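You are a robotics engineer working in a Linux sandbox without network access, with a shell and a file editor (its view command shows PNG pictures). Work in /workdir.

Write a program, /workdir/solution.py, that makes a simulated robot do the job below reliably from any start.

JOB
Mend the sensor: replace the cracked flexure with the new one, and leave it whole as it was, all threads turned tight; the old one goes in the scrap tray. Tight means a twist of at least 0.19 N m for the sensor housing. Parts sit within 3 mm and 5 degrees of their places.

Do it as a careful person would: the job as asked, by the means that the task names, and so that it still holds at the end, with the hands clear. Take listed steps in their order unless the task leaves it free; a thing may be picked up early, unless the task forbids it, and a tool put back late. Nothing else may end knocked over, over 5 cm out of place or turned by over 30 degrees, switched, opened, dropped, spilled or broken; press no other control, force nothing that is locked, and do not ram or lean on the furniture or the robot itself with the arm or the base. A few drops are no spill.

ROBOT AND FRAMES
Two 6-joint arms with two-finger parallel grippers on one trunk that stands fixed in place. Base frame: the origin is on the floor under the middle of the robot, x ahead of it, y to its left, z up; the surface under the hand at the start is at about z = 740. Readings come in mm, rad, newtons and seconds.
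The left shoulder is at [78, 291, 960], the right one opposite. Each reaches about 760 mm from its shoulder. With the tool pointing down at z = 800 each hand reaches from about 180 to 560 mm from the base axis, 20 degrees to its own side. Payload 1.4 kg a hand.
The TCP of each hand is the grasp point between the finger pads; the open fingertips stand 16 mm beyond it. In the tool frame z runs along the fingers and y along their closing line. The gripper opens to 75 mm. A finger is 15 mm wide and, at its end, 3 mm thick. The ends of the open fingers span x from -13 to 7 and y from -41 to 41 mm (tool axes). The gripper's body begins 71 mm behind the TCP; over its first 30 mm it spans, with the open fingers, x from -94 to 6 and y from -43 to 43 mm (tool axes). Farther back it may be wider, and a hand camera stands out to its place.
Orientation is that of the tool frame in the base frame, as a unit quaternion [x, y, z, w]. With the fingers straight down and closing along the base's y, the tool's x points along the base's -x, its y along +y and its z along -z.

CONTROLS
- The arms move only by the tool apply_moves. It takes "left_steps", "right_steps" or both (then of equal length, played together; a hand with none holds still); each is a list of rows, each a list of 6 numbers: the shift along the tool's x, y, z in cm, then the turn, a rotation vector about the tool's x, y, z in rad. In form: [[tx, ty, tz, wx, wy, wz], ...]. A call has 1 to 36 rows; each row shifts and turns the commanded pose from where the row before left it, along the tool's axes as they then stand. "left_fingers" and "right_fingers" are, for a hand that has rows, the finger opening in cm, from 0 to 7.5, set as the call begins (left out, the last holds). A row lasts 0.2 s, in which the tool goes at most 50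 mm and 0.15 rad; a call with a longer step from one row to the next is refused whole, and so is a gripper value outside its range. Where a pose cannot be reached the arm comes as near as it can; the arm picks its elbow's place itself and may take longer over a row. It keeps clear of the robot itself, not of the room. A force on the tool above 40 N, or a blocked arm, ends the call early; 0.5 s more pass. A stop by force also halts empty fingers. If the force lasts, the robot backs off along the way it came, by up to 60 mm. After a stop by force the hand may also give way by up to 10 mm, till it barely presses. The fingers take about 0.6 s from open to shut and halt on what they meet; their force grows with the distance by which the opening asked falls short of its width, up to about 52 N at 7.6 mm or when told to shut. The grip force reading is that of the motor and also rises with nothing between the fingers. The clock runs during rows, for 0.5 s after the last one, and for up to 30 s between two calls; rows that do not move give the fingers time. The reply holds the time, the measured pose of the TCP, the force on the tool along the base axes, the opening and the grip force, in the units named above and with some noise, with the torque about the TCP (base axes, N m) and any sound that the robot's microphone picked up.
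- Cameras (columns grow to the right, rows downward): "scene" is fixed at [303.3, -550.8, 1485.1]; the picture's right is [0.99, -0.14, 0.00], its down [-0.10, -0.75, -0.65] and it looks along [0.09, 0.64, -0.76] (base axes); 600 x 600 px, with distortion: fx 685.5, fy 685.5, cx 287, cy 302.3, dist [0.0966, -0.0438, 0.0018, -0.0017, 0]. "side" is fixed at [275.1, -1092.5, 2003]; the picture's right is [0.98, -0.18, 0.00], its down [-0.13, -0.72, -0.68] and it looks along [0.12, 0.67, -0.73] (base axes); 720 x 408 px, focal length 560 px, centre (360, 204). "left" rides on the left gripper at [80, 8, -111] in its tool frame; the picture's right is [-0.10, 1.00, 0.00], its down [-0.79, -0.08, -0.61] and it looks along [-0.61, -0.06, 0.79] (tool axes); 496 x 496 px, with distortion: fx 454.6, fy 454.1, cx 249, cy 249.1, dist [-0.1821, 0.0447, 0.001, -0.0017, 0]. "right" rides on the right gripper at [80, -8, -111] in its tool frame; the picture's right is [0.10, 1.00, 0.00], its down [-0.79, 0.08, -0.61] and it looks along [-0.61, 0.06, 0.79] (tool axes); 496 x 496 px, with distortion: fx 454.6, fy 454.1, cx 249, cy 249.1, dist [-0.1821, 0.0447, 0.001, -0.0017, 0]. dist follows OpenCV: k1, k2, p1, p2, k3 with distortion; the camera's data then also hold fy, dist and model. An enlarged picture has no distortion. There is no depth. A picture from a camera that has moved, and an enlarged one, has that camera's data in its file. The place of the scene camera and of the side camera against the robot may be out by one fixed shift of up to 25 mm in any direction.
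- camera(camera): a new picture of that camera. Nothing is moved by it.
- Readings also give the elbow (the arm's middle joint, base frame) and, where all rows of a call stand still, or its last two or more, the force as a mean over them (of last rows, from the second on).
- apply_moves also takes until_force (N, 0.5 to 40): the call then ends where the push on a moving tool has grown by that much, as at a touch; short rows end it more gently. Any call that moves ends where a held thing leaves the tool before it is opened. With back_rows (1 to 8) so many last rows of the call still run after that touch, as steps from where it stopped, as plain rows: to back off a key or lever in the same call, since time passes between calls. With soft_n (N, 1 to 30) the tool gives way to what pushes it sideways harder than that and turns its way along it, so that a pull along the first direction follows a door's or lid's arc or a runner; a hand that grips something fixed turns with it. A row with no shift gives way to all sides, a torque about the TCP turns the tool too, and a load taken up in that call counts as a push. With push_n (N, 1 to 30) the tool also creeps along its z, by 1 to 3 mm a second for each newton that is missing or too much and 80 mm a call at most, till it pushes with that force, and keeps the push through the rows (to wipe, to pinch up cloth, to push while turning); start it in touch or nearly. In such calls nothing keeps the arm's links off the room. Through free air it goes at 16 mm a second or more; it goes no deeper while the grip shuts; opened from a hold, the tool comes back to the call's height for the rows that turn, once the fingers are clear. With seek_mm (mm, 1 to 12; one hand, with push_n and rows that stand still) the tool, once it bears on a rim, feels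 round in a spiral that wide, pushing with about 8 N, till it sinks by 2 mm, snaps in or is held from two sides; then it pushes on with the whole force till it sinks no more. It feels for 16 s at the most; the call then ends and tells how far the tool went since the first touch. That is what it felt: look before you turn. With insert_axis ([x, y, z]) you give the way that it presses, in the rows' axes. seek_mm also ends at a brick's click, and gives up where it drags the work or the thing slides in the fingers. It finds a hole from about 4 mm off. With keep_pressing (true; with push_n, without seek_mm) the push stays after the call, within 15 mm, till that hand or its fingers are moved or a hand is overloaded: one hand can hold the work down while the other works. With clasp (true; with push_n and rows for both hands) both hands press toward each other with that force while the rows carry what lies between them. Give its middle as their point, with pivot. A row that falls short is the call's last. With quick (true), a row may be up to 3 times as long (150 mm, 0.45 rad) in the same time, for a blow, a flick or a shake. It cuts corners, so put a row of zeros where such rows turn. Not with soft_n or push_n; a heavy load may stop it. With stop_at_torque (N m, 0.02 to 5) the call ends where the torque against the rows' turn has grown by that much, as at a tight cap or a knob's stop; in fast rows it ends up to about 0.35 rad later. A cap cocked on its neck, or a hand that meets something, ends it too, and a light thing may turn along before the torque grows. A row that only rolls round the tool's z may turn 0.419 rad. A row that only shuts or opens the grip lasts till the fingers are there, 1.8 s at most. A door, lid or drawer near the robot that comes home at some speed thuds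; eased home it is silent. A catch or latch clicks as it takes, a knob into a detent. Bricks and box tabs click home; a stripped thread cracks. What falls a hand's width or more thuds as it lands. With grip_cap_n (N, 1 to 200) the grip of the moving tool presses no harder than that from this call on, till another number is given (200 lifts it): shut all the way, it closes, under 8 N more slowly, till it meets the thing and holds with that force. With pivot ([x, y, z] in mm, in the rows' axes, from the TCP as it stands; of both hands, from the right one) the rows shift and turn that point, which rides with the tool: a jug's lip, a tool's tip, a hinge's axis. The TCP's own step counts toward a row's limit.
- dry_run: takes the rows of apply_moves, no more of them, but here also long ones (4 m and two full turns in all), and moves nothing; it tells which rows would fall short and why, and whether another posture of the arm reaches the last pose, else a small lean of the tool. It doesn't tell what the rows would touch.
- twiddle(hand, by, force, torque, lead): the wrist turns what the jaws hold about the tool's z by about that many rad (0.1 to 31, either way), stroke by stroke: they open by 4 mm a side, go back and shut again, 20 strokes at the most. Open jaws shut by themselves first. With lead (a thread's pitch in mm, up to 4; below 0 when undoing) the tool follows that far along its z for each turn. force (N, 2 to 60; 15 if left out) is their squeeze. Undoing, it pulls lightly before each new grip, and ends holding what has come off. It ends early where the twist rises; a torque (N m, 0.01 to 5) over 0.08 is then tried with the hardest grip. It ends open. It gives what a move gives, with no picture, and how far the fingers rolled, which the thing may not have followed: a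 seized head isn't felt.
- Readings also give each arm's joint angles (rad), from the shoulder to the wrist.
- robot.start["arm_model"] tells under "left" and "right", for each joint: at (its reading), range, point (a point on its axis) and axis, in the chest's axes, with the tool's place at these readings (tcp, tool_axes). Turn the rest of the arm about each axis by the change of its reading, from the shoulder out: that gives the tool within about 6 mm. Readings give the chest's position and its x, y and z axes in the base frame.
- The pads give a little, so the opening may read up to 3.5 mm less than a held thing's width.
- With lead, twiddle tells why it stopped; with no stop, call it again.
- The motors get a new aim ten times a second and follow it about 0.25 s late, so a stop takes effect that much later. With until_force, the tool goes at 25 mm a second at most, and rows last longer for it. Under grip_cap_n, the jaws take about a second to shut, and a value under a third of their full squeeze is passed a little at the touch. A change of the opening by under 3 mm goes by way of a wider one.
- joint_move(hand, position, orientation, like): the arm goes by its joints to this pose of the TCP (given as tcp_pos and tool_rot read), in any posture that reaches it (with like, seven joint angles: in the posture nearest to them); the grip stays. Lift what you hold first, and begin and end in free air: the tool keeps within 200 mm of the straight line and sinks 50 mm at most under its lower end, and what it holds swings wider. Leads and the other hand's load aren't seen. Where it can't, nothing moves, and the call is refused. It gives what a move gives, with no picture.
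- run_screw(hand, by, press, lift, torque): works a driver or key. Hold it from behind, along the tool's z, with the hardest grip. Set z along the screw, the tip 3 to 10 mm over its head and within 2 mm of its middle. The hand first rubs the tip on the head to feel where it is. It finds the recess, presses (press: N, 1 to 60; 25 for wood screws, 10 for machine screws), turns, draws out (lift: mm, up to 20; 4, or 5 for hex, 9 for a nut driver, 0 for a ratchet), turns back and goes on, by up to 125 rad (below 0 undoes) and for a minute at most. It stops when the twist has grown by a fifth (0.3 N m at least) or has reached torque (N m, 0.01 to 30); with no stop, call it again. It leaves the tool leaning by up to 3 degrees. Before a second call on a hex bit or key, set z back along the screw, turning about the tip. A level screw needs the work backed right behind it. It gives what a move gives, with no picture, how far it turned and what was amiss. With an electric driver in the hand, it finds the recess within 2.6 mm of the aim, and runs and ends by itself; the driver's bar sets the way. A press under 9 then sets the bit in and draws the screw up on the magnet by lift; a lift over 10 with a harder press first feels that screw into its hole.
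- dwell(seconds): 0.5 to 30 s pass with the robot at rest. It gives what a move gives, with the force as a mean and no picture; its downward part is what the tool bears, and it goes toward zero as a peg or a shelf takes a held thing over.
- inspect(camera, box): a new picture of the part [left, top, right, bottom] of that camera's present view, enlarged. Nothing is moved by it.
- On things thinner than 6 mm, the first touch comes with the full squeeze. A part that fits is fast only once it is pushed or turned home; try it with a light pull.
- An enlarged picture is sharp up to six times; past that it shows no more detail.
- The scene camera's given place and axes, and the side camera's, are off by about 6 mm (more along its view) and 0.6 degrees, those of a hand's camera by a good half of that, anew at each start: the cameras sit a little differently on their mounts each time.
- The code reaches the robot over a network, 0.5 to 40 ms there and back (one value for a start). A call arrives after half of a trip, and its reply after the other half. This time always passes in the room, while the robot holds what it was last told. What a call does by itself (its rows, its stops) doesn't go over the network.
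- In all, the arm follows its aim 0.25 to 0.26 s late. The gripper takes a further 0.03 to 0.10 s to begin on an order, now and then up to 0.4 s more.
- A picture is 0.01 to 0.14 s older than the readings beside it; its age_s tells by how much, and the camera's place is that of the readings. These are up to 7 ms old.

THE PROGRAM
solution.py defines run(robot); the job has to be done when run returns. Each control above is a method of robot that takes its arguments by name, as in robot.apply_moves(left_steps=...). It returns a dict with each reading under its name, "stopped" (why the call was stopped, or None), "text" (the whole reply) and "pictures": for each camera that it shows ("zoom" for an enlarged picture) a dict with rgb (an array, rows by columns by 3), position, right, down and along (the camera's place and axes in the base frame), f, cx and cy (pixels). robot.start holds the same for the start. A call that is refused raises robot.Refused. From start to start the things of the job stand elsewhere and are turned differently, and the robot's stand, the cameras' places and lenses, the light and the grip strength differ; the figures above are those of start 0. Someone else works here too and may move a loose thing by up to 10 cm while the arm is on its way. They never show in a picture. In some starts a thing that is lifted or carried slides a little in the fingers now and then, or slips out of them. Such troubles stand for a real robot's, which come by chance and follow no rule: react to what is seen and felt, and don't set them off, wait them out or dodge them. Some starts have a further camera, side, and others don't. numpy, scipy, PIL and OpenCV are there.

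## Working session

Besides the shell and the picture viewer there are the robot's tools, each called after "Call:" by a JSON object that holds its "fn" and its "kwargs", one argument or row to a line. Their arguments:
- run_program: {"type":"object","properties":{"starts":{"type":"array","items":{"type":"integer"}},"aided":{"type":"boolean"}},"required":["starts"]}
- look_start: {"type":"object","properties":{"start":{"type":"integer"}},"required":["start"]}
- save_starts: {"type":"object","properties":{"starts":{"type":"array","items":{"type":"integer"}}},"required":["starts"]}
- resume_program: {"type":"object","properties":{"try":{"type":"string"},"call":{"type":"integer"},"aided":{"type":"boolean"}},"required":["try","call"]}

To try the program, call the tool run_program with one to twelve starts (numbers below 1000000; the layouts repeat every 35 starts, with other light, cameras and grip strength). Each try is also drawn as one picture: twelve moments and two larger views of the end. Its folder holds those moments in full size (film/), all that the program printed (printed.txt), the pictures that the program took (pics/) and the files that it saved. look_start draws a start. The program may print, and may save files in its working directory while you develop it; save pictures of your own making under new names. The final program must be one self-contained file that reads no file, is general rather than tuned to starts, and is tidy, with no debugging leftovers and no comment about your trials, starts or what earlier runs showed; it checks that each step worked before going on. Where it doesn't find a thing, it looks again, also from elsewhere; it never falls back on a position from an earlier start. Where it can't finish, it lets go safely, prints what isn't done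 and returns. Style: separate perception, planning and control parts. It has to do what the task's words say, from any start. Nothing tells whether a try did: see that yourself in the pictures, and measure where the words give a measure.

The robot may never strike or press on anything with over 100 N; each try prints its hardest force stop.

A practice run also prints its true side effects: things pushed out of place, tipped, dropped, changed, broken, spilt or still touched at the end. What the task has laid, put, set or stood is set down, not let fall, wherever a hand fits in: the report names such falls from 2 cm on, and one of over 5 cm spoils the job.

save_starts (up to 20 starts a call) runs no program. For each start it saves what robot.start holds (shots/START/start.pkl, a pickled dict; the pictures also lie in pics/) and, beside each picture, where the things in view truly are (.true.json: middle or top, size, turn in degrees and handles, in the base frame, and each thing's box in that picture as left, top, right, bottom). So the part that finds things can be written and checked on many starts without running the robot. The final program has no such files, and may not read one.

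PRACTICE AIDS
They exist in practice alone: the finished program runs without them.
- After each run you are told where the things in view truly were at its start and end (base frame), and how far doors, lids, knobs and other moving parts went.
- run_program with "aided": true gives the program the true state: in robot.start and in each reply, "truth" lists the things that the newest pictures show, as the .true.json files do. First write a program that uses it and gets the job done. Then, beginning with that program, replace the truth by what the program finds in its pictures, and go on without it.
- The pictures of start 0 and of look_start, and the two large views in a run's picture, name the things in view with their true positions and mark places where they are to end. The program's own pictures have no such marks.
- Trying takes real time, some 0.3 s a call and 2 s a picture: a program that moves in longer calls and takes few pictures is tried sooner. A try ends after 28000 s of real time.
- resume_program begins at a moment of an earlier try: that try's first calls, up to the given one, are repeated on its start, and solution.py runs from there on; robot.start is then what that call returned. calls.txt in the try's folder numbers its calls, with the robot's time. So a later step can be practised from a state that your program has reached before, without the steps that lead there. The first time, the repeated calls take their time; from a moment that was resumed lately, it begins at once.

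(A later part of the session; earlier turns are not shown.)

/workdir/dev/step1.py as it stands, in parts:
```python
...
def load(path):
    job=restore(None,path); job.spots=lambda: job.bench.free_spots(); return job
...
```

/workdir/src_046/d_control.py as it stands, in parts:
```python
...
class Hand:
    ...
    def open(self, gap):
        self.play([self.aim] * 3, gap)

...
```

```bash
cd /workdir; grep -n "slid out\|not seen in the fingers\|not where it was" solution.py; ls runs/047_start184/pics/*.png | xargs -n1 basename | tr '\n' ' '; echo; ls runs/047_start176/pics/*.png | xargs -n1 basename | tr '\n' ' '; cat dev/mont.py
```

```text
1769:            raise Trouble(f"the {pile.name} is not seen in the fingers")
1782:            raise Trouble(f"the {gone[-1].name} has slid out of the fingers")
2011:                    raise Trouble(f"the {pile.name} is not where it was")
2074:                    raise Trouble(f"the {site.kind} is not where it was")
000_left.png 000_right.png 000_scene.png 000_side.png 007_right.png 011_right.png 015_right.png 018_right.png 023_right.png 029_left.png 033_left.png 037_left.png 040_left.png 044_left.png 048_left.png 051_left.png 053_left.png 059_left.png 063_left.png 065_left.png 072_left.png 076_left.png 079_left.png 083_left.png 085_left.png 087_left.png 096_left.png 103_left.png 134_left.png 137_left.png 142_left.png 146_left.png 148_left.png 150_left.png 155_left.png 157_left.png 160_left.png 164_left.png 167_left.png 169_left.png 173_left.png 184_left.png 187_left.png 191_left.png 193_left.png 195_left.png 199_left.png 203_left.png 208_left.png 211_left.png 214_left.png 218_left.png 220_left.png 222_left.png 226_left.png 230_left.png 235_left.png 238_left.png 240_left.png 243_left.png 247_left.png 250_left.png 252_left.png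 254_left.png 257_left.png 260_left.png 262_left.png 269_left.png 272_left.png 274_left.png 276_left.png 281_left.png 285_left.png 287_left.png 293_left.png 296_left.png 298_left.png 300_left.png 307_left.png 310_left.png 312_left.png 317_left.png 320_left.png 322_left.png 324_left.png 329_left.png 332_left.png 334_left.png 342_left.png 345_left.png 347_left.png 349_left.png 356_left.png 359_left.png 361_left.png 367_left.png 370_left.png 374_left.png 376_left.png 378_left.png 386_left.png 393_left.png 428_left.png 431_left.png 433_left.png 435_left.png 442_left.png 445_left.png 448_left.png 455_left.png 458_left.png 
000_left.png 000_right.png 000_scene.png 000_side.png 007_left.png 010_left.png 014_left.png 018_left.png 022_left.png 026_left.png 030_left.png 037_right.png 041_right.png 044_right.png 048_right.png 050_right.png 053_right.png 058_right.png 061_right.png 064_right.png 071_right.png 075_right.png 078_right.png 082_right.png 085_right.png 087_right.png 096_right.png 105_right.png 134_right.png 137_right.png 142_right.png 146_right.png 148_right.png 150_right.png 155_right.png 158_right.png 164_right.png 169_left.png 171_left.png 174_left.png 180_left.png 183_left.png 189_left.png 192_left.png 195_left.png 197_left.png 202_left.png 205_left.png 208_left.png 214_left.png 217_left.png 220_left.png 222_left.png 228_left.png 231_left.png 233_left.png 242_left.png 245_left.png 249_left.png 252_left.png 255_left.png 258_left.png 262_left.png 265_left.png 268_left.png 271_left.png 275_left.png 278_left.png 281_left.png 284_left.png 290_right.png 293_right.png 296_right.png 300_right.png 303_right.png 306_right.png 309_right.png 312_right.png 314_right.png 316_right.png 323_right.png 326_right.png 328_right.png 336_right.png 344_right.png 347_right.png 350_right.png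 352_right.png 354_right.png 363_right.png 369_right.png 396_right.png 399_right.png 401_right.png 403_right.png 408_right.png 411_right.png 413_right.png 418_right.png 422_right.png import sys,cv2,numpy as np
out=sys.argv[1]; n=int(sys.argv[2]); S=int(sys.argv[3]); fs=sys.argv[4:]
ims=[]
for f in fs:
    im=cv2.imread(f); h,w=im.shape[:2]; k=S/max(h,w); im=cv2.resize(im,(int(w*k),int(h*k)),interpolation=cv2.INTER_AREA if k<1 else cv2.INTER_CUBIC)
    c=np.zeros((S,S,3),np.uint8); c[:im.shape[0],:im.shape[1]]=im
    c=(255*(c/255.)**(1 if f.endswith("jpg") else 0.7)).astype(np.uint8)
    cv2.putText(c,f.split('/')[-1][:-4],(5,18),0,0.55,(0,255,255),1); ims.append(c)
while len(ims)%n: ims.append(np.zeros((S,S,3),np.uint8))
cv2.imwrite(out,np.vstack([np.hstack(ims[i:i+n]) for i in range(0,len(ims),n)]))
```

```bash
cd /workdir; P=runs/047_start184/pics; python dev/mont.py /tmp/m184a.png 6 256 $(for n in 142 146 148 150 155 157 160 164 167 169 173 184 187 191 193 195 199 203 208 211 214 218 220 222 226 230 235 238 240 243; do echo $P/${n}_left.png; done); sed -n 1750,1800p solution.py
```

```text
        """Correct the hand's pose by the base, if that is in view."""
        base, tool, model = self.bench.base, hand.pose, base_model(self.bench.tower, unsure)
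        if view.shows(view.project(apply(base, model(apply(inv(base), view.place[:3, 3]))[0]))).sum() < 60:
            return
        doubt = 4 * turned(hand.pose_doubt(), base[:3, :3].T)
        fit = best_fit(view, model, base, doubt, apply(inv(base), tool[:3, 3]), enough=0.72)
        if hand.sightings < 3 and not fit.holds(0.7, 130):
            fit = find_base(view, self.bench.tower, yaw_of(base) + np.array([-0.12, 0, 0.12]), unsure)
            if not (fit and fit.holds(0.65, 120)):
                return
            fit = Fit(view, model, fit.T, doubt, NARROW, apply(inv(fit.T), tool[:3, 3]))
        if fit.holds(0.58, 50):
            hand.learn(base @ inv(fit.T) @ tool, 9 * turned(fit.cov, base[:3, :3]))

    def measure_hold(self, hand, view):
        """See how the load sits in the fingers, and whether it still consists of the same parts."""
        pile = hand.load
        fit = fit_held(view, pile, hand.pose @ hand.held, hand.pose)
        if not fit.holds(0.5 if len(pile.parts) == 1 else 0.58, 40):
            raise Trouble(f"the {pile.name} is not seen in the fingers")
        hand.held = inv(hand.pose) @ fit.T
        tip = apply(inv(hand.held), FINGERTIP)[:, 2].min()

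        def is_gone(part):
            place = pile.place_of(part)
            overlap = place[2, 3] + part.height - tip
            return overlap < -1 or (overlap < 2 and not band_share(view, part, fit.T @ place) > 0.5)

        gone = list(itertools.takewhile(is_gone, pile.parts[:-1]))
        if gone:
            self.lose(Pile(gone, fit.T, hints=pile.hints), np.inf)
            self.regroup(hand, pile.parts[len(gone):])
            raise Trouble(f"the {gone[-1].name} has slid out of the fingers")
        if pile.foot is SPACER and self.bench.tower == [OLD] and hangs_under(view, OLD, pile, fit.T):
            self.regroup(hand, [self.bench.tower.pop(), *pile.parts])
            raise Trouble(f"the {OLD.name} has come along with the {SPACER.name}")

    @staticmethod
    def regroup(hand, parts):
        """Let the load consist of these parts."""
        place = hand.load.place_of(parts[0])
        hand.held = hand.held @ place
        hand.load = Pile(parts, hand.pose @ hand.held, hints=[site.above(place[2, 3]) for site in hand.load.hints])

    def lose(self, pile, within=50.0):
        """Count each part of a pile as missing; of the hints, those within so far of its last place stay."""
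        bench, hints = self.bench, [site for site in pile.hints if apart(site.T, pile.T) < within]
        bench.piles = [other for other in bench.piles if other is not pile]
        self.suspect(pile.T[:3, 3], 200)
        for part in pile.parts[::-1]:
            sites = [site.above(part.seat - pile.foot.seat) for site in hints]
```

View /tmp/m184a.png

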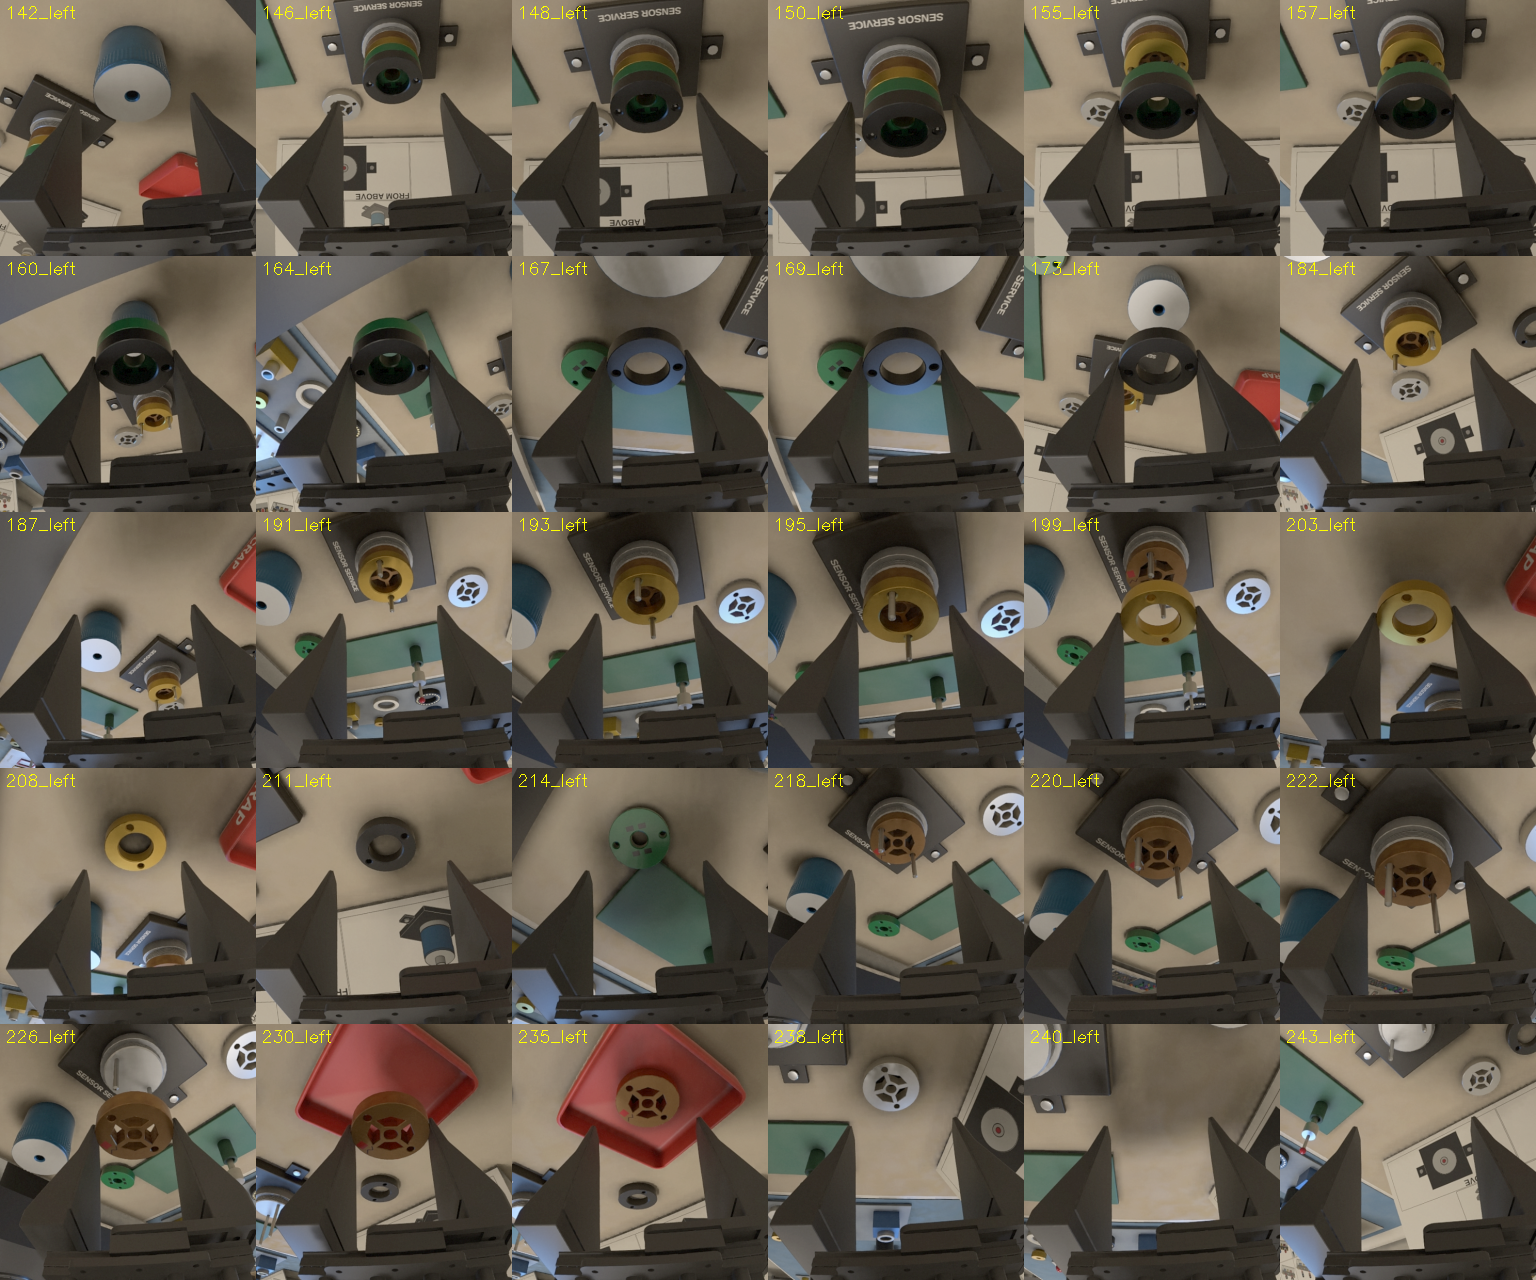

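```bash
cd /workdir; P=runs/047_start184/pics; for n in 157 160 164 167 169 173 238 240 243; do python - <<EOF
import json
d=json.load(open("$P/${n}_left.json"))
print($n, {k:([round(x,2) for x in v] if isinstance(v,list) else v) for k,v in d.items() if k in ("position","along","time_s","age_s")})
EOF
done; sed -n 118,150p runs/047_start184/calls.txt; Q=runs/047_start176/pics; python dev/mont.py /tmp/m176a.png 6 256 $(for n in 134_right 137_right 142_right 146_right 148_right 150_right 155_right 158_right 164_right 281_left 284_left 290_right 293_right 296_right 300_right 303_right 306_right 309_right 312_right 314_right 316_right 323_right 326_right 328_right 336_right 344_right 347_right 350_right 352_right 354_right; do echo $Q/$n.png; done); python dev/mont.py /tmp/m184b.png 3 496 $P/160_left.png $P/164_left.png $P/167_left.png
```

```text
157 {'position': [273.5, 93.6, 942.9], 'along': [0.76, -0.05, -0.65], 'age_s': 0.043}
160 {'position': [129.4, 140.4, 999.6], 'along': [0.63, -0.22, -0.75], 'age_s': 0.05}
164 {'position': [129.5, -22.9, 1003.6], 'along': [0.58, -0.32, -0.75], 'age_s': 0.045}
167 {'position': [237.6, 116.8, 892.9], 'along': [0.21, -0.72, -0.66], 'age_s': 0.035}
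169 {'position': [237.6, 116.8, 892.9], 'along': [0.21, -0.72, -0.66], 'age_s': 0.031}
173 {'position': [169.6, 78.7, 999.4], 'along': [0.64, 0.16, -0.75], 'age_s': 0.032}
238 {'position': [456.0, 126.2, 924.2], 'along': [0.08, -0.74, -0.66], 'age_s': 0.037}
240 {'position': [446.3, 126.3, 878.4], 'along': [0.06, -0.76, -0.65], 'age_s': 0.026}
243 {'position': [315.5, 142.2, 1005.3], 'along': [0.58, -0.48, -0.66], 'age_s': 0.033}
118 230.1 s camera
119 232.7 s apply_moves
120 232.8 s camera
121 234.9 s apply_moves
122 234.9 s camera
123 236.1 s apply_moves
124 238.2 s apply_moves
125 241.0 s apply_moves
126 241.1 s camera
127 242.7 s apply_moves
128 242.8 s camera
129 243.4 s dry_run
130 246.6 s apply_moves
131 246.6 s camera
132 251.7 s dry_run
133 255.2 s apply_moves
134 255.2 s camera
135 261.9 s dry_run
136 265.1 s apply_moves
137 265.1 s camera
138 267.2 s apply_moves
139 267.3 s camera
140 269.4 s dry_run
141 274.5 s apply_moves
142 274.6 s camera
143 297.5 s dry_run
144 301.8 s apply_moves
145 307.7 s apply_moves
146 309.3 s apply_moves
147 311.1 s apply_moves
148 312.7 s apply_moves
149 313.0 s dry_run
150 316.0 s apply_moves
```

View /tmp/m184b.png

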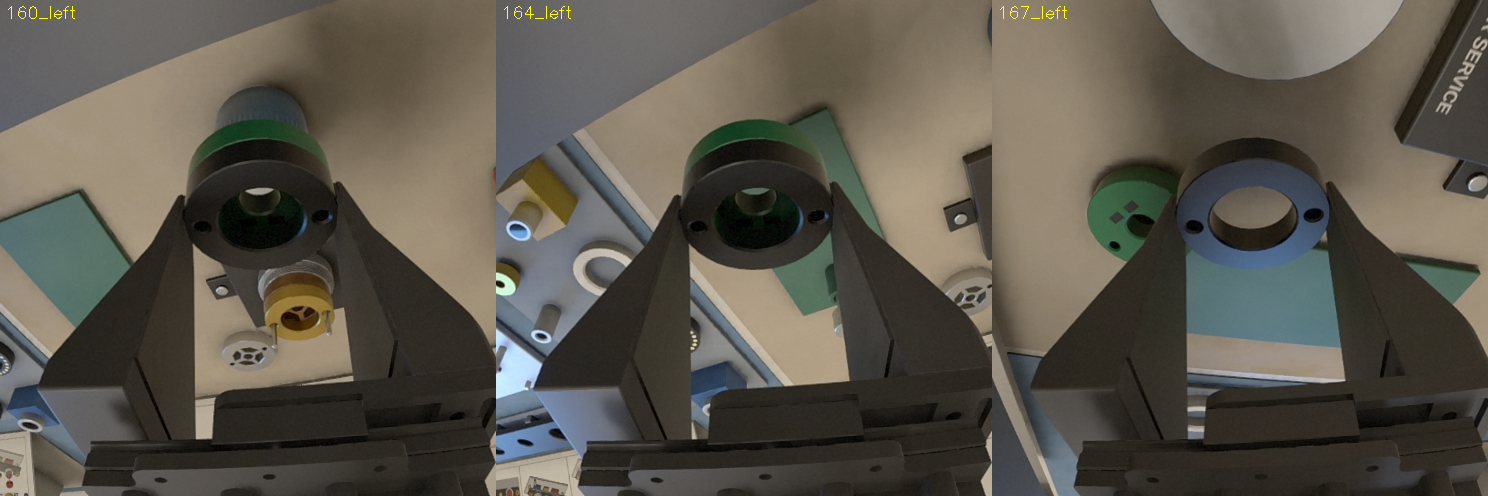

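View /tmp/m176a.png

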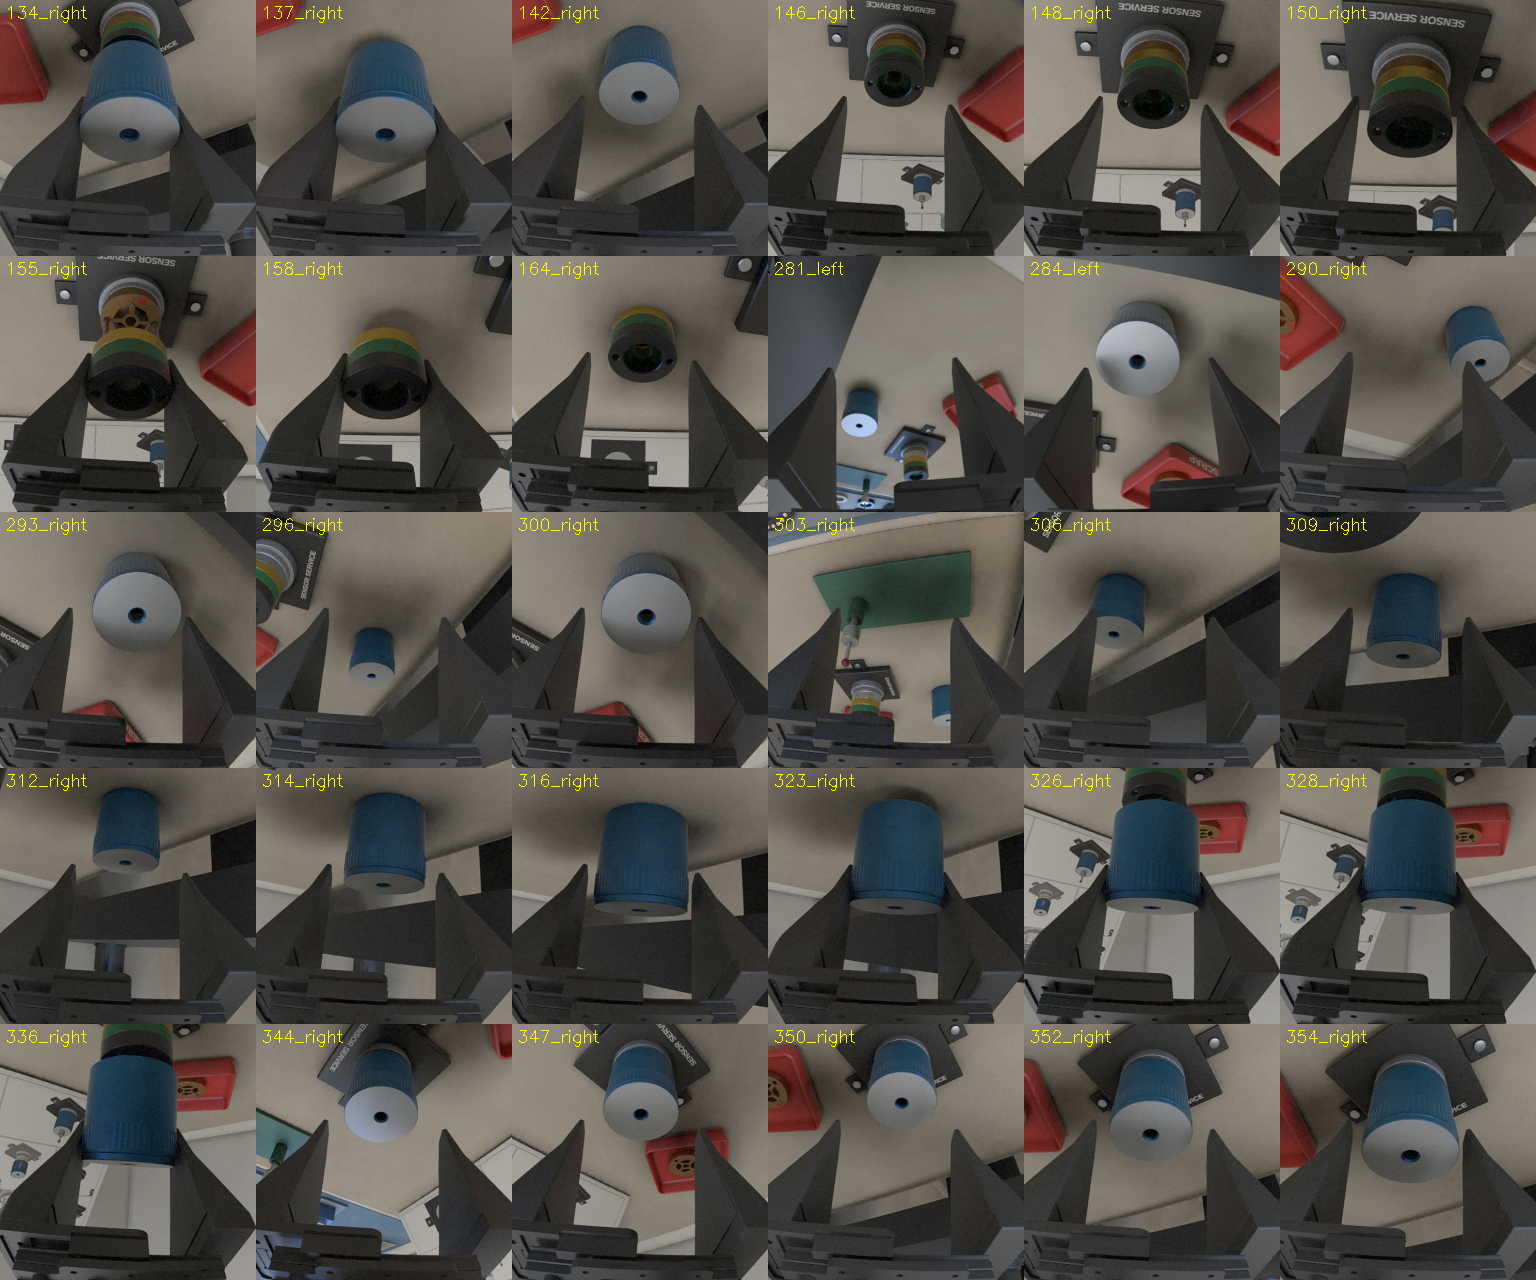

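Call:
{"fn": "run_program", "kwargs": {
  "starts": [185,186,187,188,189,190,191,192,193,194,195,196],
  "aided": false
}}

```text
start 185: the program ran to its end; ended at 905 s after 537 calls; force stops 0; side effects: none; picture: runs/048_start185/film.png
truly, at the start (base frame, mm): new flexure middle [468.0, -63.0, 746.0], turned -106.0 degrees; stylus middle [375.0, 40.0, 821.0], turned -90.0 degrees; sensor housing middle [375.0, 40.0, 793.0], turned -90.0 degrees; scrap tray top [393.0, 193.0, 744.0], turned -112.0 degrees; green spares board middle [335.0, -125.0, 758.0], turned -90.0 degrees; scrap tray middle [393.0, 193.0, 752.0], turned -112.0 degrees; pattern projector middle [210.0, -275.0, 771.0], turned -90.0 degrees; diffuser ring middle [292.0, -282.0, 751.0], turned -90.0 degrees; ring light middle [380.0, -282.0, 752.0], turned -90.0 degrees; grey projector board middle [340.0, -320.0, 748.0], turned -90.0 degrees; camera middle [465.0, -282.0, 766.0], turned -90.0 degrees; spacer middle [310.0, -365.0, 761.0], turned -90.0 degrees; knurled nut middle [255.0, -365.0, 754.0], turned -90.0 degrees; force sensor leaflet middle [647.0, 138.0, 873.0], turned -95.0 degrees; long lens middle [465.0, -360.0, 774.0], turned -90.0 degrees
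truly, at the end (base frame, mm): new flexure middle [375.0, 40.0, 778.0], turned -90.0 degrees; stylus middle [375.0, 39.0, 822.0], turned -90.0 degrees; sensor housing middle [375.0, 40.0, 793.0], turned 29.0 degrees; cracked flexure middle [399.0, 191.0, 750.0], turned -81.0 degrees; scrap tray top [393.0, 193.0, 744.0], turned -112.0 degrees; spacer middle [310.0, -365.0, 761.0], turned -90.0 degrees; diffuser ring middle [292.0, -282.0, 751.0], turned -90.0 degrees; pattern projector middle [210.0, -275.0, 771.0], turned -90.0 degrees; grey projector board middle [340.0, -320.0, 748.0], turned -90.0 degrees; knurled nut middle [255.0, -365.0, 754.0], turned -90.0 degrees; scrap tray middle [393.0, 193.0, 752.0], turned -112.0 degrees; green spares board middle [335.0, -125.0, 758.0], turned -90.0 degrees
Trying again: the brass spacer + gauge board + pressure ring does not go down into its place.
Trying again: the brass spacer + gauge board + pressure ring does not go down into its place.
The housing resists with 0.71 N m.
The sensor is mended and the cracked flexure lies in the scrap tray.

start 186: the program ran to its end; ended at 541 s after 290 calls; force stops 0; side effects: none; picture: runs/048_start186/film.png
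truly, at the start (base frame, mm): new flexure middle [372.0, -96.0, 752.0], turned -172.0 degrees; stylus middle [425.0, 90.0, 821.0], turned -90.0 degrees; sensor housing middle [425.0, 90.0, 793.0], turned -90.0 degrees; scrap tray top [546.0, 221.0, 744.0], turned -83.0 degrees; green spares board middle [379.0, -69.0, 758.0], turned -110.0 degrees; pattern projector middle [260.0, -225.0, 771.0], turned -90.0 degrees; diffuser ring middle [342.0, -232.0, 751.0], turned -90.0 degrees; marker ball middle [250.0, -290.0, 761.0], turned -90.0 degrees; ring light middle [430.0, -232.0, 752.0], turned -90.0 degrees; scrap tray middle [546.0, 221.0, 752.0], turned -83.0 degrees; knurled nut middle [305.0, -315.0, 754.0], turned -90.0 degrees; grey projector board middle [390.0, -270.0, 748.0], turned -90.0 degrees; spacer middle [360.0, -315.0, 761.0], turned -90.0 degrees; camera middle [515.0, -232.0, 766.0], turned -90.0 degrees; lens cap middle [435.0, -312.0, 752.0], turned -90.0 degrees; long lens middle [515.0, -310.0, 774.0], turned -90.0 degrees
truly, at the end (base frame, mm): new flexure middle [425.0, 90.0, 778.0], turned 90.0 degrees; stylus middle [425.0, 89.0, 821.0], turned -50.0 degrees; sensor housing middle [425.0, 90.0, 793.0], turned -69.0 degrees; cracked flexure middle [543.0, 223.0, 750.0], turned -63.0 degrees; scrap tray top [546.0, 221.0, 744.0], turned -83.0 degrees; spacer middle [360.0, -315.0, 761.0], turned -90.0 degrees; knurled nut middle [305.0, -315.0, 754.0], turned -90.0 degrees; marker ball middle [250.0, -290.0, 761.0], turned -90.0 degrees; pattern projector middle [260.0, -225.0, 771.0], turned -90.0 degrees; diffuser ring middle [342.0, -232.0, 751.0], turned -90.0 degrees; lens cap middle [435.0, -312.0, 752.0], turned -90.0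 degrees; grey projector board middle [390.0, -270.0, 748.0], turned -90.0 degrees; ring light middle [430.0, -232.0, 752.0], turned -90.0 degrees; long lens middle [515.0, -310.0, 774.0], turned -90.0 degrees; camera middle [515.0, -232.0, 766.0], turned -90.0 degrees; camera head base middle [375.0, -520.0, 772.0], turned -90.0 degrees
The housing resists with 0.64 N m.
The sensor is mended and the cracked flexure lies in the scrap tray.

start 187: the program ran to its end; ended at 609 s after 333 calls; force stops 0; side effects: none; picture: runs/048_start187/film.png
truly, at the start (base frame, mm): new flexure middle [385.0, -99.0, 746.0], turned 54.0 degrees; stylus middle [475.0, -10.0, 821.0], turned -90.0 degrees; sensor housing middle [475.0, -10.0, 793.0], turned -90.0 degrees; scrap tray top [481.0, 206.0, 744.0], turned -100.0 degrees; scrap tray middle [481.0, 206.0, 752.0], turned -100.0 degrees; green spares board middle [435.0, -175.0, 758.0], turned -90.0 degrees; pattern projector middle [310.0, -325.0, 771.0], turned -90.0 degrees; diffuser ring middle [392.0, -332.0, 751.0], turned -90.0 degrees; ring light middle [480.0, -332.0, 752.0], turned -90.0 degrees; grey projector board middle [440.0, -370.0, 748.0], turned -90.0 degrees
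truly, at the end (base frame, mm): new flexure middle [475.0, -10.0, 778.0], turned 90.0 degrees; stylus middle [475.0, -9.0, 821.0], turned -90.0 degrees; sensor housing middle [475.0, -10.0, 793.0], turned 121.0 degrees; cracked flexure middle [482.0, 205.0, 750.0], turned -90.0 degrees; scrap tray top [481.0, 206.0, 744.0], turned -100.0 degrees; pattern projector middle [310.0, -325.0, 771.0], turned -90.0 degrees; grey projector board middle [440.0, -370.0, 748.0], turned -90.0 degrees; scrap tray middle [481.0, 206.0, 752.0], turned -100.0 degrees; green spares board middle [435.0, -175.0, 758.0], turned -90.0 degrees; camera middle [565.0, -332.0, 766.0], turned -90.0 degrees
The housing resists with 0.63 N m.
The sensor is mended and the cracked flexure lies in the scrap tray.

start 188: the program ran to its end; ended at 547 s after 303 calls; force stops 0; side effects: none; picture: runs/048_start188/film.png
truly, at the start (base frame, mm): new flexure middle [258.0, 212.0, 746.0], turned -89.0 degrees; stylus middle [425.0, 140.0, 821.0], turned -90.0 degrees; sensor housing middle [425.0, 140.0, 793.0], turned -90.0 degrees; scrap tray top [448.0, 307.0, 744.0], turned -107.0 degrees; spacer middle [360.0, -265.0, 761.0], turned -90.0 degrees; lens cap middle [435.0, -262.0, 752.0], turned -90.0 degrees; grey projector board middle [390.0, -220.0, 748.0], turned -90.0 degrees; knurled nut middle [305.0, -265.0, 754.0], turned -90.0 degrees; long lens middle [515.0, -260.0, 774.0], turned -90.0 degrees; ring light middle [430.0, -182.0, 752.0], turned -90.0 degrees; diffuser ring middle [342.0, -182.0, 751.0], turned -90.0 degrees; marker ball middle [250.0, -240.0, 761.0], turned -90.0 degrees; camera middle [515.0, -182.0, 766.0], turned -90.0 degrees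; camera head base middle [375.0, -470.0, 772.0], turned -90.0 degrees; face plate middle [520.0, -470.0, 760.0], turned -90.0 degrees; face plate rest middle [520.0, -470.0, 748.0], turned -90.0 degrees
truly, at the end (base frame, mm): new flexure middle [425.0, 140.0, 778.0], turned -90.0 degrees; stylus middle [426.0, 140.0, 822.0], turned -71.0 degrees; sensor housing middle [425.0, 140.0, 793.0], turned 55.0 degrees; cracked flexure middle [449.0, 308.0, 750.0], turned -47.0 degrees; scrap tray top [448.0, 307.0, 744.0], turned -107.0 degrees; spacer middle [360.0, -265.0, 761.0], turned -90.0 degrees; knurled nut middle [305.0, -265.0, 754.0], turned -90.0 degrees; marker ball middle [250.0, -240.0, 761.0], turned -90.0 degrees; pattern projector middle [260.0, -175.0, 771.0], turned -90.0 degrees; lens cap middle [435.0, -262.0, 752.0], turned -90.0 degrees; diffuser ring middle [342.0, -182.0, 751.0], turned -90.0 degrees; grey projector board middle [390.0, -220.0, 748.0], turned -90.0 degrees; scrap tray middle [448.0, 307.0, 752.0], turned -107.0 degrees; long lens middle [515.0, -260.0, 774.0], turned -90.0 degrees; ring light middle [430.0, -182.0, 752.0], turned -90.0 degrees; camera head base middle [375.0, -470.0, 772.0], turned -90.0 degrees
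Trying again: the left hand was stopped: stopped in row 11 (left hand): the held thing left the tool; the commanded pose is now the measured one.
The housing resists with 0.54 N m.
The sensor is mended and the cracked flexure lies in the scrap tray.

start 189: the program ran to its end; ended at 518 s after 289 calls; force stops 0; side effects: none; picture: runs/048_start189/film.png
truly, at the start (base frame, mm): new flexure middle [309.0, 96.0, 746.0], turned 116.0 degrees; stylus middle [425.0, 90.0, 821.0], turned -90.0 degrees; sensor housing middle [425.0, 90.0, 793.0], turned -90.0 degrees; scrap tray top [436.0, 244.0, 744.0], turned -101.0 degrees; spacer middle [360.0, -315.0, 761.0], turned -90.0 degrees; lens cap middle [435.0, -312.0, 752.0], turned -90.0 degrees; grey projector board middle [390.0, -270.0, 748.0], turned -90.0 degrees; ring light middle [430.0, -232.0, 752.0], turned -90.0 degrees; long lens middle [515.0, -310.0, 774.0], turned -90.0 degrees; diffuser ring middle [342.0, -232.0, 751.0], turned -90.0 degrees; knurled nut middle [305.0, -315.0, 754.0], turned -90.0 degrees; camera middle [515.0, -232.0, 766.0], turned -90.0 degrees; marker ball middle [250.0, -290.0, 761.0], turned -90.0 degrees; pattern projector middle [260.0, -225.0, 771.0], turned -90.0 degrees; camera head base middle [375.0, -520.0, 772.0], turned -90.0 degrees; green spares board middle [385.0, -75.0, 758.0], turned -90.0 degrees
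truly, at the end (base frame, mm): new flexure middle [425.0, 90.0, 778.0], turned 90.0 degrees; stylus middle [426.0, 90.0, 822.0], turned -89.0 degrees; sensor housing middle [425.0, 90.0, 793.0], turned 22.0 degrees; cracked flexure middle [437.0, 244.0, 750.0], turned -37.0 degrees; scrap tray top [436.0, 244.0, 744.0], turned -101.0 degrees; spacer middle [360.0, -315.0, 761.0], turned -90.0 degrees; knurled nut middle [305.0, -315.0, 754.0], turned -90.0 degrees; marker ball middle [250.0, -290.0, 761.0], turned -90.0 degrees; pattern projector middle [260.0, -225.0, 771.0], turned -90.0 degrees; diffuser ring middle [342.0, -232.0, 751.0], turned -90.0 degrees; lens cap middle [435.0, -312.0, 752.0], turned -90.0 degrees; grey projector board middle [390.0, -270.0, 748.0], turned -90.0 degrees; scrap tray middle [436.0, 244.0, 752.0], turned -101.0 degrees; ring light middle [430.0, -232.0, 752.0], turned -90.0 degrees; camera middle [515.0, -232.0, 766.0], turned -90.0 degrees; camera head base middle [375.0, -520.0, 772.0], turned -90.0 degrees
The housing resists with 0.67 N m.
The sensor is mended and the cracked flexure lies in the scrap tray.

start 190: the program ran to its end; ended at 586 s after 310 calls; force stops 0; side effects: none; picture: runs/048_start190/film.png
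truly, at the start (base frame, mm): new flexure middle [222.0, -146.0, 752.0], turned 166.0 degrees; stylus middle [375.0, -10.0, 821.0], turned -90.0 degrees; sensor housing middle [375.0, -10.0, 793.0], turned -90.0 degrees; scrap tray top [392.0, 191.0, 744.0], turned -116.0 degrees; green spares board middle [252.0, -181.0, 758.0], turned -76.0 degrees; scrap tray middle [392.0, 191.0, 752.0], turned -116.0 degrees; pattern projector middle [210.0, -325.0, 771.0], turned -90.0 degrees; diffuser ring middle [292.0, -332.0, 751.0], turned -90.0 degrees; ring light middle [380.0, -332.0, 752.0], turned -90.0 degrees; marker ball middle [200.0, -390.0, 761.0], turned -90.0 degrees; grey projector board middle [340.0, -370.0, 748.0], turned -90.0 degrees; camera middle [465.0, -332.0, 766.0], turned -90.0 degrees; lens cap middle [385.0, -412.0, 752.0], turned -90.0 degrees; force sensor leaflet middle [661.0, 99.0, 873.0], turned -99.0 degrees; long lens middle [465.0, -410.0, 774.0], turned -90.0 degrees
truly, at the end (base frame, mm): new flexure middle [375.0, -10.0, 778.0], turned -90.0 degrees; brass spacer middle [375.0, -10.0, 789.0], turned -89.0 degrees; gauge board middle [375.0, -10.0, 800.0], turned -89.0 degrees; pressure ring middle [375.0, -10.0, 811.0], turned -89.0 degrees; stylus middle [376.0, -10.0, 821.0], turned -40.0 degrees; sensor housing middle [375.0, -10.0, 793.0], turned 0.0 degrees; cracked flexure middle [394.0, 191.0, 750.0], turned -25.0 degrees; scrap tray top [392.0, 191.0, 744.0], turned -116.0 degrees; diffuser ring middle [292.0, -332.0, 751.0], turned -90.0 degrees; pattern projector middle [210.0, -325.0, 771.0], turned -90.0 degrees; grey projector board middle [340.0, -370.0, 748.0], turned -90.0 degrees; camera middle [465.0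, -332.0, 766.0], turned -90.0 degrees; long lens middle [465.0, -410.0, 774.0], turned -90.0 degrees; lens cap middle [385.0, -412.0, 752.0], turned -90.0 degrees; marker ball middle [200.0, -390.0, 761.0], turned -90.0 degrees; scrap tray middle [392.0, 191.0, 752.0], turned -116.0 degrees
Trying again: the housing is not where it was.
The housing resists with 0.52 N m.
The sensor is mended and the cracked flexure lies in the scrap tray.

start 191: the program ran to its end; ended at 591 s after 316 calls; force stops 0; side effects: none; picture: runs/048_start191/film.png
truly, at the start (base frame, mm): new flexure middle [254.0, -233.0, 752.0], turned -147.0 degrees; stylus middle [425.0, -10.0, 821.0], turned -90.0 degrees; sensor housing middle [425.0, -10.0, 793.0], turned -90.0 degrees; scrap tray top [484.0, 169.0, 744.0], turned -92.0 degrees; green spares board middle [304.0, -181.0, 758.0], turned -83.0 degrees; pattern projector middle [260.0, -325.0, 771.0], turned -90.0 degrees; diffuser ring middle [342.0, -332.0, 751.0], turned -90.0 degrees; ring light middle [430.0, -332.0, 752.0], turned -90.0 degrees; scrap tray middle [484.0, 169.0, 752.0], turned -92.0 degrees; marker ball middle [250.0, -390.0, 761.0], turned -90.0 degrees; grey projector board middle [390.0, -370.0, 748.0], turned -90.0 degrees; knurled nut middle [305.0, -415.0, 754.0], turned -90.0 degrees; spacer middle [360.0, -415.0, 761.0], turned -90.0 degrees; camera middle [515.0, -332.0, 766.0], turned -90.0 degrees; lens cap middle [435.0, -412.0, 752.0], turned -90.0 degrees; long lens middle [515.0, -410.0, 774.0], turned -90.0 degrees
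truly, at the end (base frame, mm): new flexure middle [425.0, -10.0, 778.0], turned 90.0 degrees; stylus middle [426.0, -10.0, 821.0], turned -90.0 degrees; sensor housing middle [425.0, -10.0, 793.0], turned 29.0 degrees; cracked flexure middle [486.0, 169.0, 750.0], turned -133.0 degrees; scrap tray top [484.0, 169.0, 744.0], turned -92.0 degrees; pattern projector middle [260.0, -325.0, 771.0], turned -90.0 degrees; diffuser ring middle [342.0, -332.0, 751.0], turned -90.0 degrees; marker ball middle [250.0, -390.0, 761.0], turned -90.0 degrees; spacer middle [360.0, -415.0, 761.0], turned -90.0 degrees; knurled nut middle [305.0, -415.0, 754.0], turned -90.0 degrees; ring light middle [430.0, -332.0, 752.0], turned -90.0 degrees; grey projector board middle [390.0, -370.0, 748.0], turned -90.0 degrees; green spares board middle [303.0, -181.0, 758.0], turned -83.0 degrees; lens cap middle [435.0, -412.0, 752.0], turned -90.0 degrees; camera middle [515.0, -332.0, 766.0], turned -90.0 degrees; long lens middle [515.0, -410.0, 774.0], turned -90.0 degrees
The housing resists with 0.60 N m.
The sensor is mended and the cracked flexure lies in the scrap tray.

start 192: the program ran to its end; ended at 604 s after 330 calls; force stops 0; side effects: none; picture: runs/048_start192/film.png
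truly, at the start (base frame, mm): new flexure middle [433.0, -156.0, 751.0], turned -18.0 degrees; stylus middle [475.0, -10.0, 821.0], turned -90.0 degrees; sensor housing middle [475.0, -10.0, 793.0], turned -90.0 degrees; scrap tray top [516.0, 206.0, 744.0], turned -95.0 degrees; green spares board middle [406.0, -209.0, 758.0], turned -90.0 degrees; pattern projector middle [310.0, -325.0, 771.0], turned -90.0 degrees; diffuser ring middle [392.0, -332.0, 751.0], turned -90.0 degrees; scrap tray middle [516.0, 206.0, 752.0], turned -95.0 degrees; marker ball middle [300.0, -390.0, 761.0], turned -90.0 degrees; ring light middle [480.0, -332.0, 752.0], turned -90.0 degrees; knurled nut middle [355.0, -415.0, 754.0], turned -90.0 degrees; grey projector board middle [440.0, -370.0, 748.0], turned -90.0 degrees; spacer middle [410.0, -415.0, 761.0], turned -90.0 degrees
truly, at the end (base frame, mm): new flexure middle [475.0, -10.0, 778.0], turned -90.0 degrees; stylus middle [476.0, -10.0, 822.0], turned -81.0 degrees; sensor housing middle [475.0, -10.0, 793.0], turned 3.0 degrees; cracked flexure middle [519.0, 206.0, 750.0], turned -35.0 degrees; scrap tray top [516.0, 206.0, 744.0], turned -95.0 degrees; pattern projector middle [310.0, -325.0, 771.0], turned -90.0 degrees; marker ball middle [300.0, -390.0, 761.0], turned -90.0 degrees; diffuser ring middle [392.0, -332.0, 751.0], turned -90.0 degrees; knurled nut middle [355.0, -415.0, 754.0], turned -90.0 degrees; spacer middle [410.0, -415.0, 761.0], turned -90.0 degrees; green spares board middle [406.0, -209.0, 758.0], turned -90.0 degrees; grey projector board middle [440.0, -370.0, 748.0], turned -90.0 degrees; ring light middle [480.0, -332.0, 752.0], turned -90.0 degrees; lens cap middle [485.0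, -412.0, 752.0], turned -90.0 degrees; camera middle [565.0, -332.0, 766.0], turned -90.0 degrees; long lens middle [565.0, -410.0, 774.0], turned -90.0 degrees
The housing resists with 0.59 N m.
The sensor is mended and the cracked flexure lies in the scrap tray.

start 193: the program ran to its end; ended at 611 s after 338 calls; force stops 0; side effects: none; picture: runs/048_start193/film.png
truly, at the start (base frame, mm): new flexure middle [243.0, -64.0, 746.0], turned -78.0 degrees; stylus middle [375.0, -10.0, 821.0], turned -90.0 degrees; sensor housing middle [375.0, -10.0, 793.0], turned -90.0 degrees; scrap tray top [416.0, 175.0, 744.0], turned -99.0 degrees; green spares board middle [335.0, -175.0, 758.0], turned -90.0 degrees; scrap tray middle [416.0, 175.0, 752.0], turned -99.0 degrees; pattern projector middle [210.0, -325.0, 771.0], turned -90.0 degrees; diffuser ring middle [292.0, -332.0, 751.0], turned -90.0 degrees; ring light middle [380.0, -332.0, 752.0], turned -90.0 degrees; marker ball middle [200.0, -390.0, 761.0], turned -90.0 degrees; grey projector board middle [340.0, -370.0, 748.0], turned -90.0 degrees; camera middle [465.0, -332.0, 766.0], turned -90.0 degrees; knurled nut middle [255.0, -415.0, 754.0], turned -90.0 degrees; spacer middle [310.0, -415.0, 761.0], turned -90.0 degrees; force sensor leaflet middle [638.0, 70.0, 873.0], turned -92.0 degrees; lens cap middle [385.0, -412.0, 752.0], turned -90.0 degrees
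truly, at the end (base frame, mm): new flexure middle [375.0, -10.0, 778.0], turned -91.0 degrees; brass spacer middle [375.0, -10.0, 789.0], turned -89.0 degrees; gauge board middle [375.0, -10.0, 800.0], turned -89.0 degrees; pressure ring middle [375.0, -10.0, 811.0], turned -90.0 degrees; stylus middle [376.0, -10.0, 821.0], turned -90.0 degrees; sensor housing middle [375.0, -10.0, 793.0], turned -17.0 degrees; cracked flexure middle [419.0, 178.0, 750.0], turned -78.0 degrees; scrap tray top [416.0, 175.0, 744.0], turned -99.0 degrees; diffuser ring middle [292.0, -332.0, 751.0], turned -90.0 degrees; ring light middle [380.0, -332.0, 752.0], turned -90.0 degrees; spacer middle [310.0, -415.0, 761.0], turned -90.0 degrees; pattern projector middle [210.0, -325.0, 771.0], turned -90.0 degrees; grey projector board middle [340.0, -370.0, 748.0], turned -90.0 degrees; camera middle [465.0, -332.0, 766.0], turned -90.0 degrees; long lens middle [465.0, -410.0, 774.0], turned -90.0 degrees; lens cap middle [385.0, -412.0, 752.0], turned -90.0 degrees
Trying again: the left hand was stopped: stopped in row 11 (left hand): the held thing left the tool; the commanded pose is now the measured one.
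Trying again: the new flexure is not where it was.
The housing resists with 0.63 N m.
The sensor is mended and the cracked flexure lies in the scrap tray.

start 194: the program ran to its end; ended at 577 s after 308 calls; force stops 0; side effects: none; picture: runs/048_start194/film.png
truly, at the start (base frame, mm): new flexure middle [202.0, -129.0, 746.0], turned -53.0 degrees; stylus middle [375.0, 90.0, 821.0], turned -90.0 degrees; sensor housing middle [375.0, 90.0, 793.0], turned -90.0 degrees; scrap tray top [449.0, 272.0, 744.0], turned -127.0 degrees; long lens middle [465.0, -310.0, 774.0], turned -90.0 degrees; lens cap middle [385.0, -312.0, 752.0], turned -90.0 degrees; ring light middle [380.0, -232.0, 752.0], turned -90.0 degrees; spacer middle [310.0, -315.0, 761.0], turned -90.0 degrees; camera middle [465.0, -232.0, 766.0], turned -90.0 degrees; grey projector board middle [340.0, -270.0, 748.0], turned -90.0 degrees; diffuser ring middle [292.0, -232.0, 751.0], turned -90.0 degrees; knurled nut middle [255.0, -315.0, 754.0], turned -90.0 degrees; marker ball middle [200.0, -290.0, 761.0], turned -90.0 degrees; pattern projector middle [210.0, -225.0, 771.0], turned -90.0 degrees; face plate middle [470.0, -520.0, 760.0], turned -90.0 degrees; face plate rest middle [470.0, -520.0, 748.0], turned -90.0 degrees
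truly, at the end (base frame, mm): new flexure middle [375.0, 90.0, 778.0], turned -91.0 degrees; stylus middle [375.0, 90.0, 822.0], turned -90.0 degrees; sensor housing middle [375.0, 90.0, 793.0], turned -29.0 degrees; cracked flexure middle [449.0, 272.0, 750.0], turned -47.0 degrees; scrap tray top [449.0, 272.0, 744.0], turned -127.0 degrees; spacer middle [310.0, -315.0, 761.0], turned -90.0 degrees; long lens middle [465.0, -310.0, 774.0], turned -90.0 degrees; lens cap middle [385.0, -312.0, 752.0], turned -90.0 degrees; knurled nut middle [255.0, -315.0, 754.0], turned -90.0 degrees; diffuser ring middle [292.0, -232.0, 751.0], turned -90.0 degrees; grey projector board middle [340.0, -270.0, 748.0], turned -90.0 degrees; ring light middle [380.0, -232.0, 752.0], turned -90.0 degrees; marker ball middle [200.0, -290.0, 761.0], turned -90.0 degrees; pattern projector middle [210.0, -225.0, 771.0], turned -90.0 degrees; camera middle [465.0, -232.0, 766.0], turned -90.0 degrees; scrap tray middle [449.0, 272.0, 752.0], turned -127.0 degrees
The housing resists with 0.65 N m.
The sensor is mended and the cracked flexure lies in the scrap tray.

start 195: the program ran to its end; ended at 524 s after 283 calls; force stops 0; side effects: none; picture: runs/048_start195/film.png
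truly, at the start (base frame, mm): new flexure middle [495.0, 40.0, 746.0], turned 67.0 degrees; stylus middle [375.0, 40.0, 821.0], turned -90.0 degrees; sensor housing middle [375.0, 40.0, 793.0], turned -90.0 degrees; scrap tray top [473.0, 181.0, 744.0], turned -85.0 degrees; green spares board middle [335.0, -125.0, 758.0], turned -90.0 degrees; scrap tray middle [473.0, 181.0, 752.0], turned -85.0 degrees; pattern projector middle [210.0, -275.0, 771.0], turned -90.0 degrees; diffuser ring middle [292.0, -282.0, 751.0], turned -90.0 degrees; ring light middle [380.0, -282.0, 752.0], turned -90.0 degrees; grey projector board middle [340.0, -320.0, 748.0], turned -90.0 degrees; camera middle [465.0, -282.0, 766.0], turned -90.0 degrees; lens cap middle [385.0, -362.0, 752.0], turned -90.0 degrees; long lens middle [465.0, -360.0, 774.0], turned -90.0 degrees; force sensor leaflet middle [684.0, 79.0, 873.0], turned -84.0 degrees
truly, at the end (base frame, mm): new flexure middle [375.0, 40.0, 778.0], turned 90.0 degrees; stylus middle [375.0, 40.0, 821.0], turned -130.0 degrees; sensor housing middle [375.0, 40.0, 793.0], turned -53.0 degrees; cracked flexure middle [475.0, 183.0, 750.0], turned -126.0 degrees; scrap tray top [473.0, 181.0, 744.0], turned -85.0 degrees; diffuser ring middle [292.0, -282.0, 751.0], turned -90.0 degrees; ring light middle [380.0, -282.0, 752.0], turned -90.0 degrees; long lens middle [465.0, -360.0, 774.0], turned -90.0 degrees; lens cap middle [385.0, -362.0, 752.0], turned -90.0 degrees; pattern projector middle [210.0, -275.0, 771.0], turned -90.0 degrees; grey projector board middle [340.0, -320.0, 748.0], turned -90.0 degrees; camera middle [465.0, -282.0, 766.0], turned -90.0 degrees; green spares board middle [334.0, -124.0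, 758.0], turned -90.0 degrees; scrap tray middle [473.0, 181.0, 752.0], turned -85.0 degrees
The housing resists with 0.48 N m.
The sensor is mended and the cracked flexure lies in the scrap tray.

start 196: the program ran to its end; ended at 531 s after 282 calls; force stops 0; side effects: none; picture: runs/048_start196/film.png
truly, at the start (base frame, mm): new flexure middle [273.0, 57.0, 746.0], turned -34.0 degrees; stylus middle [375.0, 90.0, 821.0], turned -90.0 degrees; sensor housing middle [375.0, 90.0, 793.0], turned -90.0 degrees; scrap tray top [387.0, 271.0, 744.0], turned -56.0 degrees; long lens middle [465.0, -310.0, 774.0], turned -90.0 degrees; lens cap middle [385.0, -312.0, 752.0], turned -90.0 degrees; ring light middle [380.0, -232.0, 752.0], turned -90.0 degrees; spacer middle [310.0, -315.0, 761.0], turned -90.0 degrees; camera middle [465.0, -232.0, 766.0], turned -90.0 degrees; grey projector board middle [340.0, -270.0, 748.0], turned -90.0 degrees; diffuser ring middle [292.0, -232.0, 751.0], turned -90.0 degrees; knurled nut middle [255.0, -315.0, 754.0], turned -90.0 degrees; face plate middle [470.0, -520.0, 760.0], turned -90.0 degrees; camera head base middle [325.0, -520.0, 772.0], turned -90.0 degrees; face plate rest middle [470.0, -520.0, 748.0], turned -90.0 degrees; green spares board middle [335.0, -75.0, 758.0], turned -90.0 degrees
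truly, at the end (base frame, mm): new flexure middle [375.0, 90.0, 778.0], turned -90.0 degrees; stylus middle [376.0, 90.0, 821.0], turned -41.0 degrees; sensor housing middle [375.0, 90.0, 793.0], turned -23.0 degrees; cracked flexure middle [387.0, 269.0, 750.0], turned -56.0 degrees; scrap tray top [387.0, 271.0, 744.0], turned -56.0 degrees; spacer middle [310.0, -315.0, 761.0], turned -90.0 degrees; long lens middle [465.0, -310.0, 774.0], turned -90.0 degrees; lens cap middle [385.0, -312.0, 752.0], turned -90.0 degrees; knurled nut middle [255.0, -315.0, 754.0], turned -90.0 degrees; diffuser ring middle [292.0, -232.0, 751.0], turned -90.0 degrees; grey projector board middle [340.0, -270.0, 748.0], turned -90.0 degrees; ring light middle [380.0, -232.0, 752.0], turned -90.0 degrees; scrap tray middle [387.0, 271.0, 752.0], turned -56.0 degrees; camera middle [465.0, -232.0, 766.0], turned -90.0 degrees; camera head base middle [325.0, -520.0, 772.0], turned -90.0 degrees; green spares board middle [335.0, -75.0, 758.0], turned -90.0 degrees
The housing resists with 0.63 N m.
The sensor is mended and the cracked flexure lies in the scrap tray.
```

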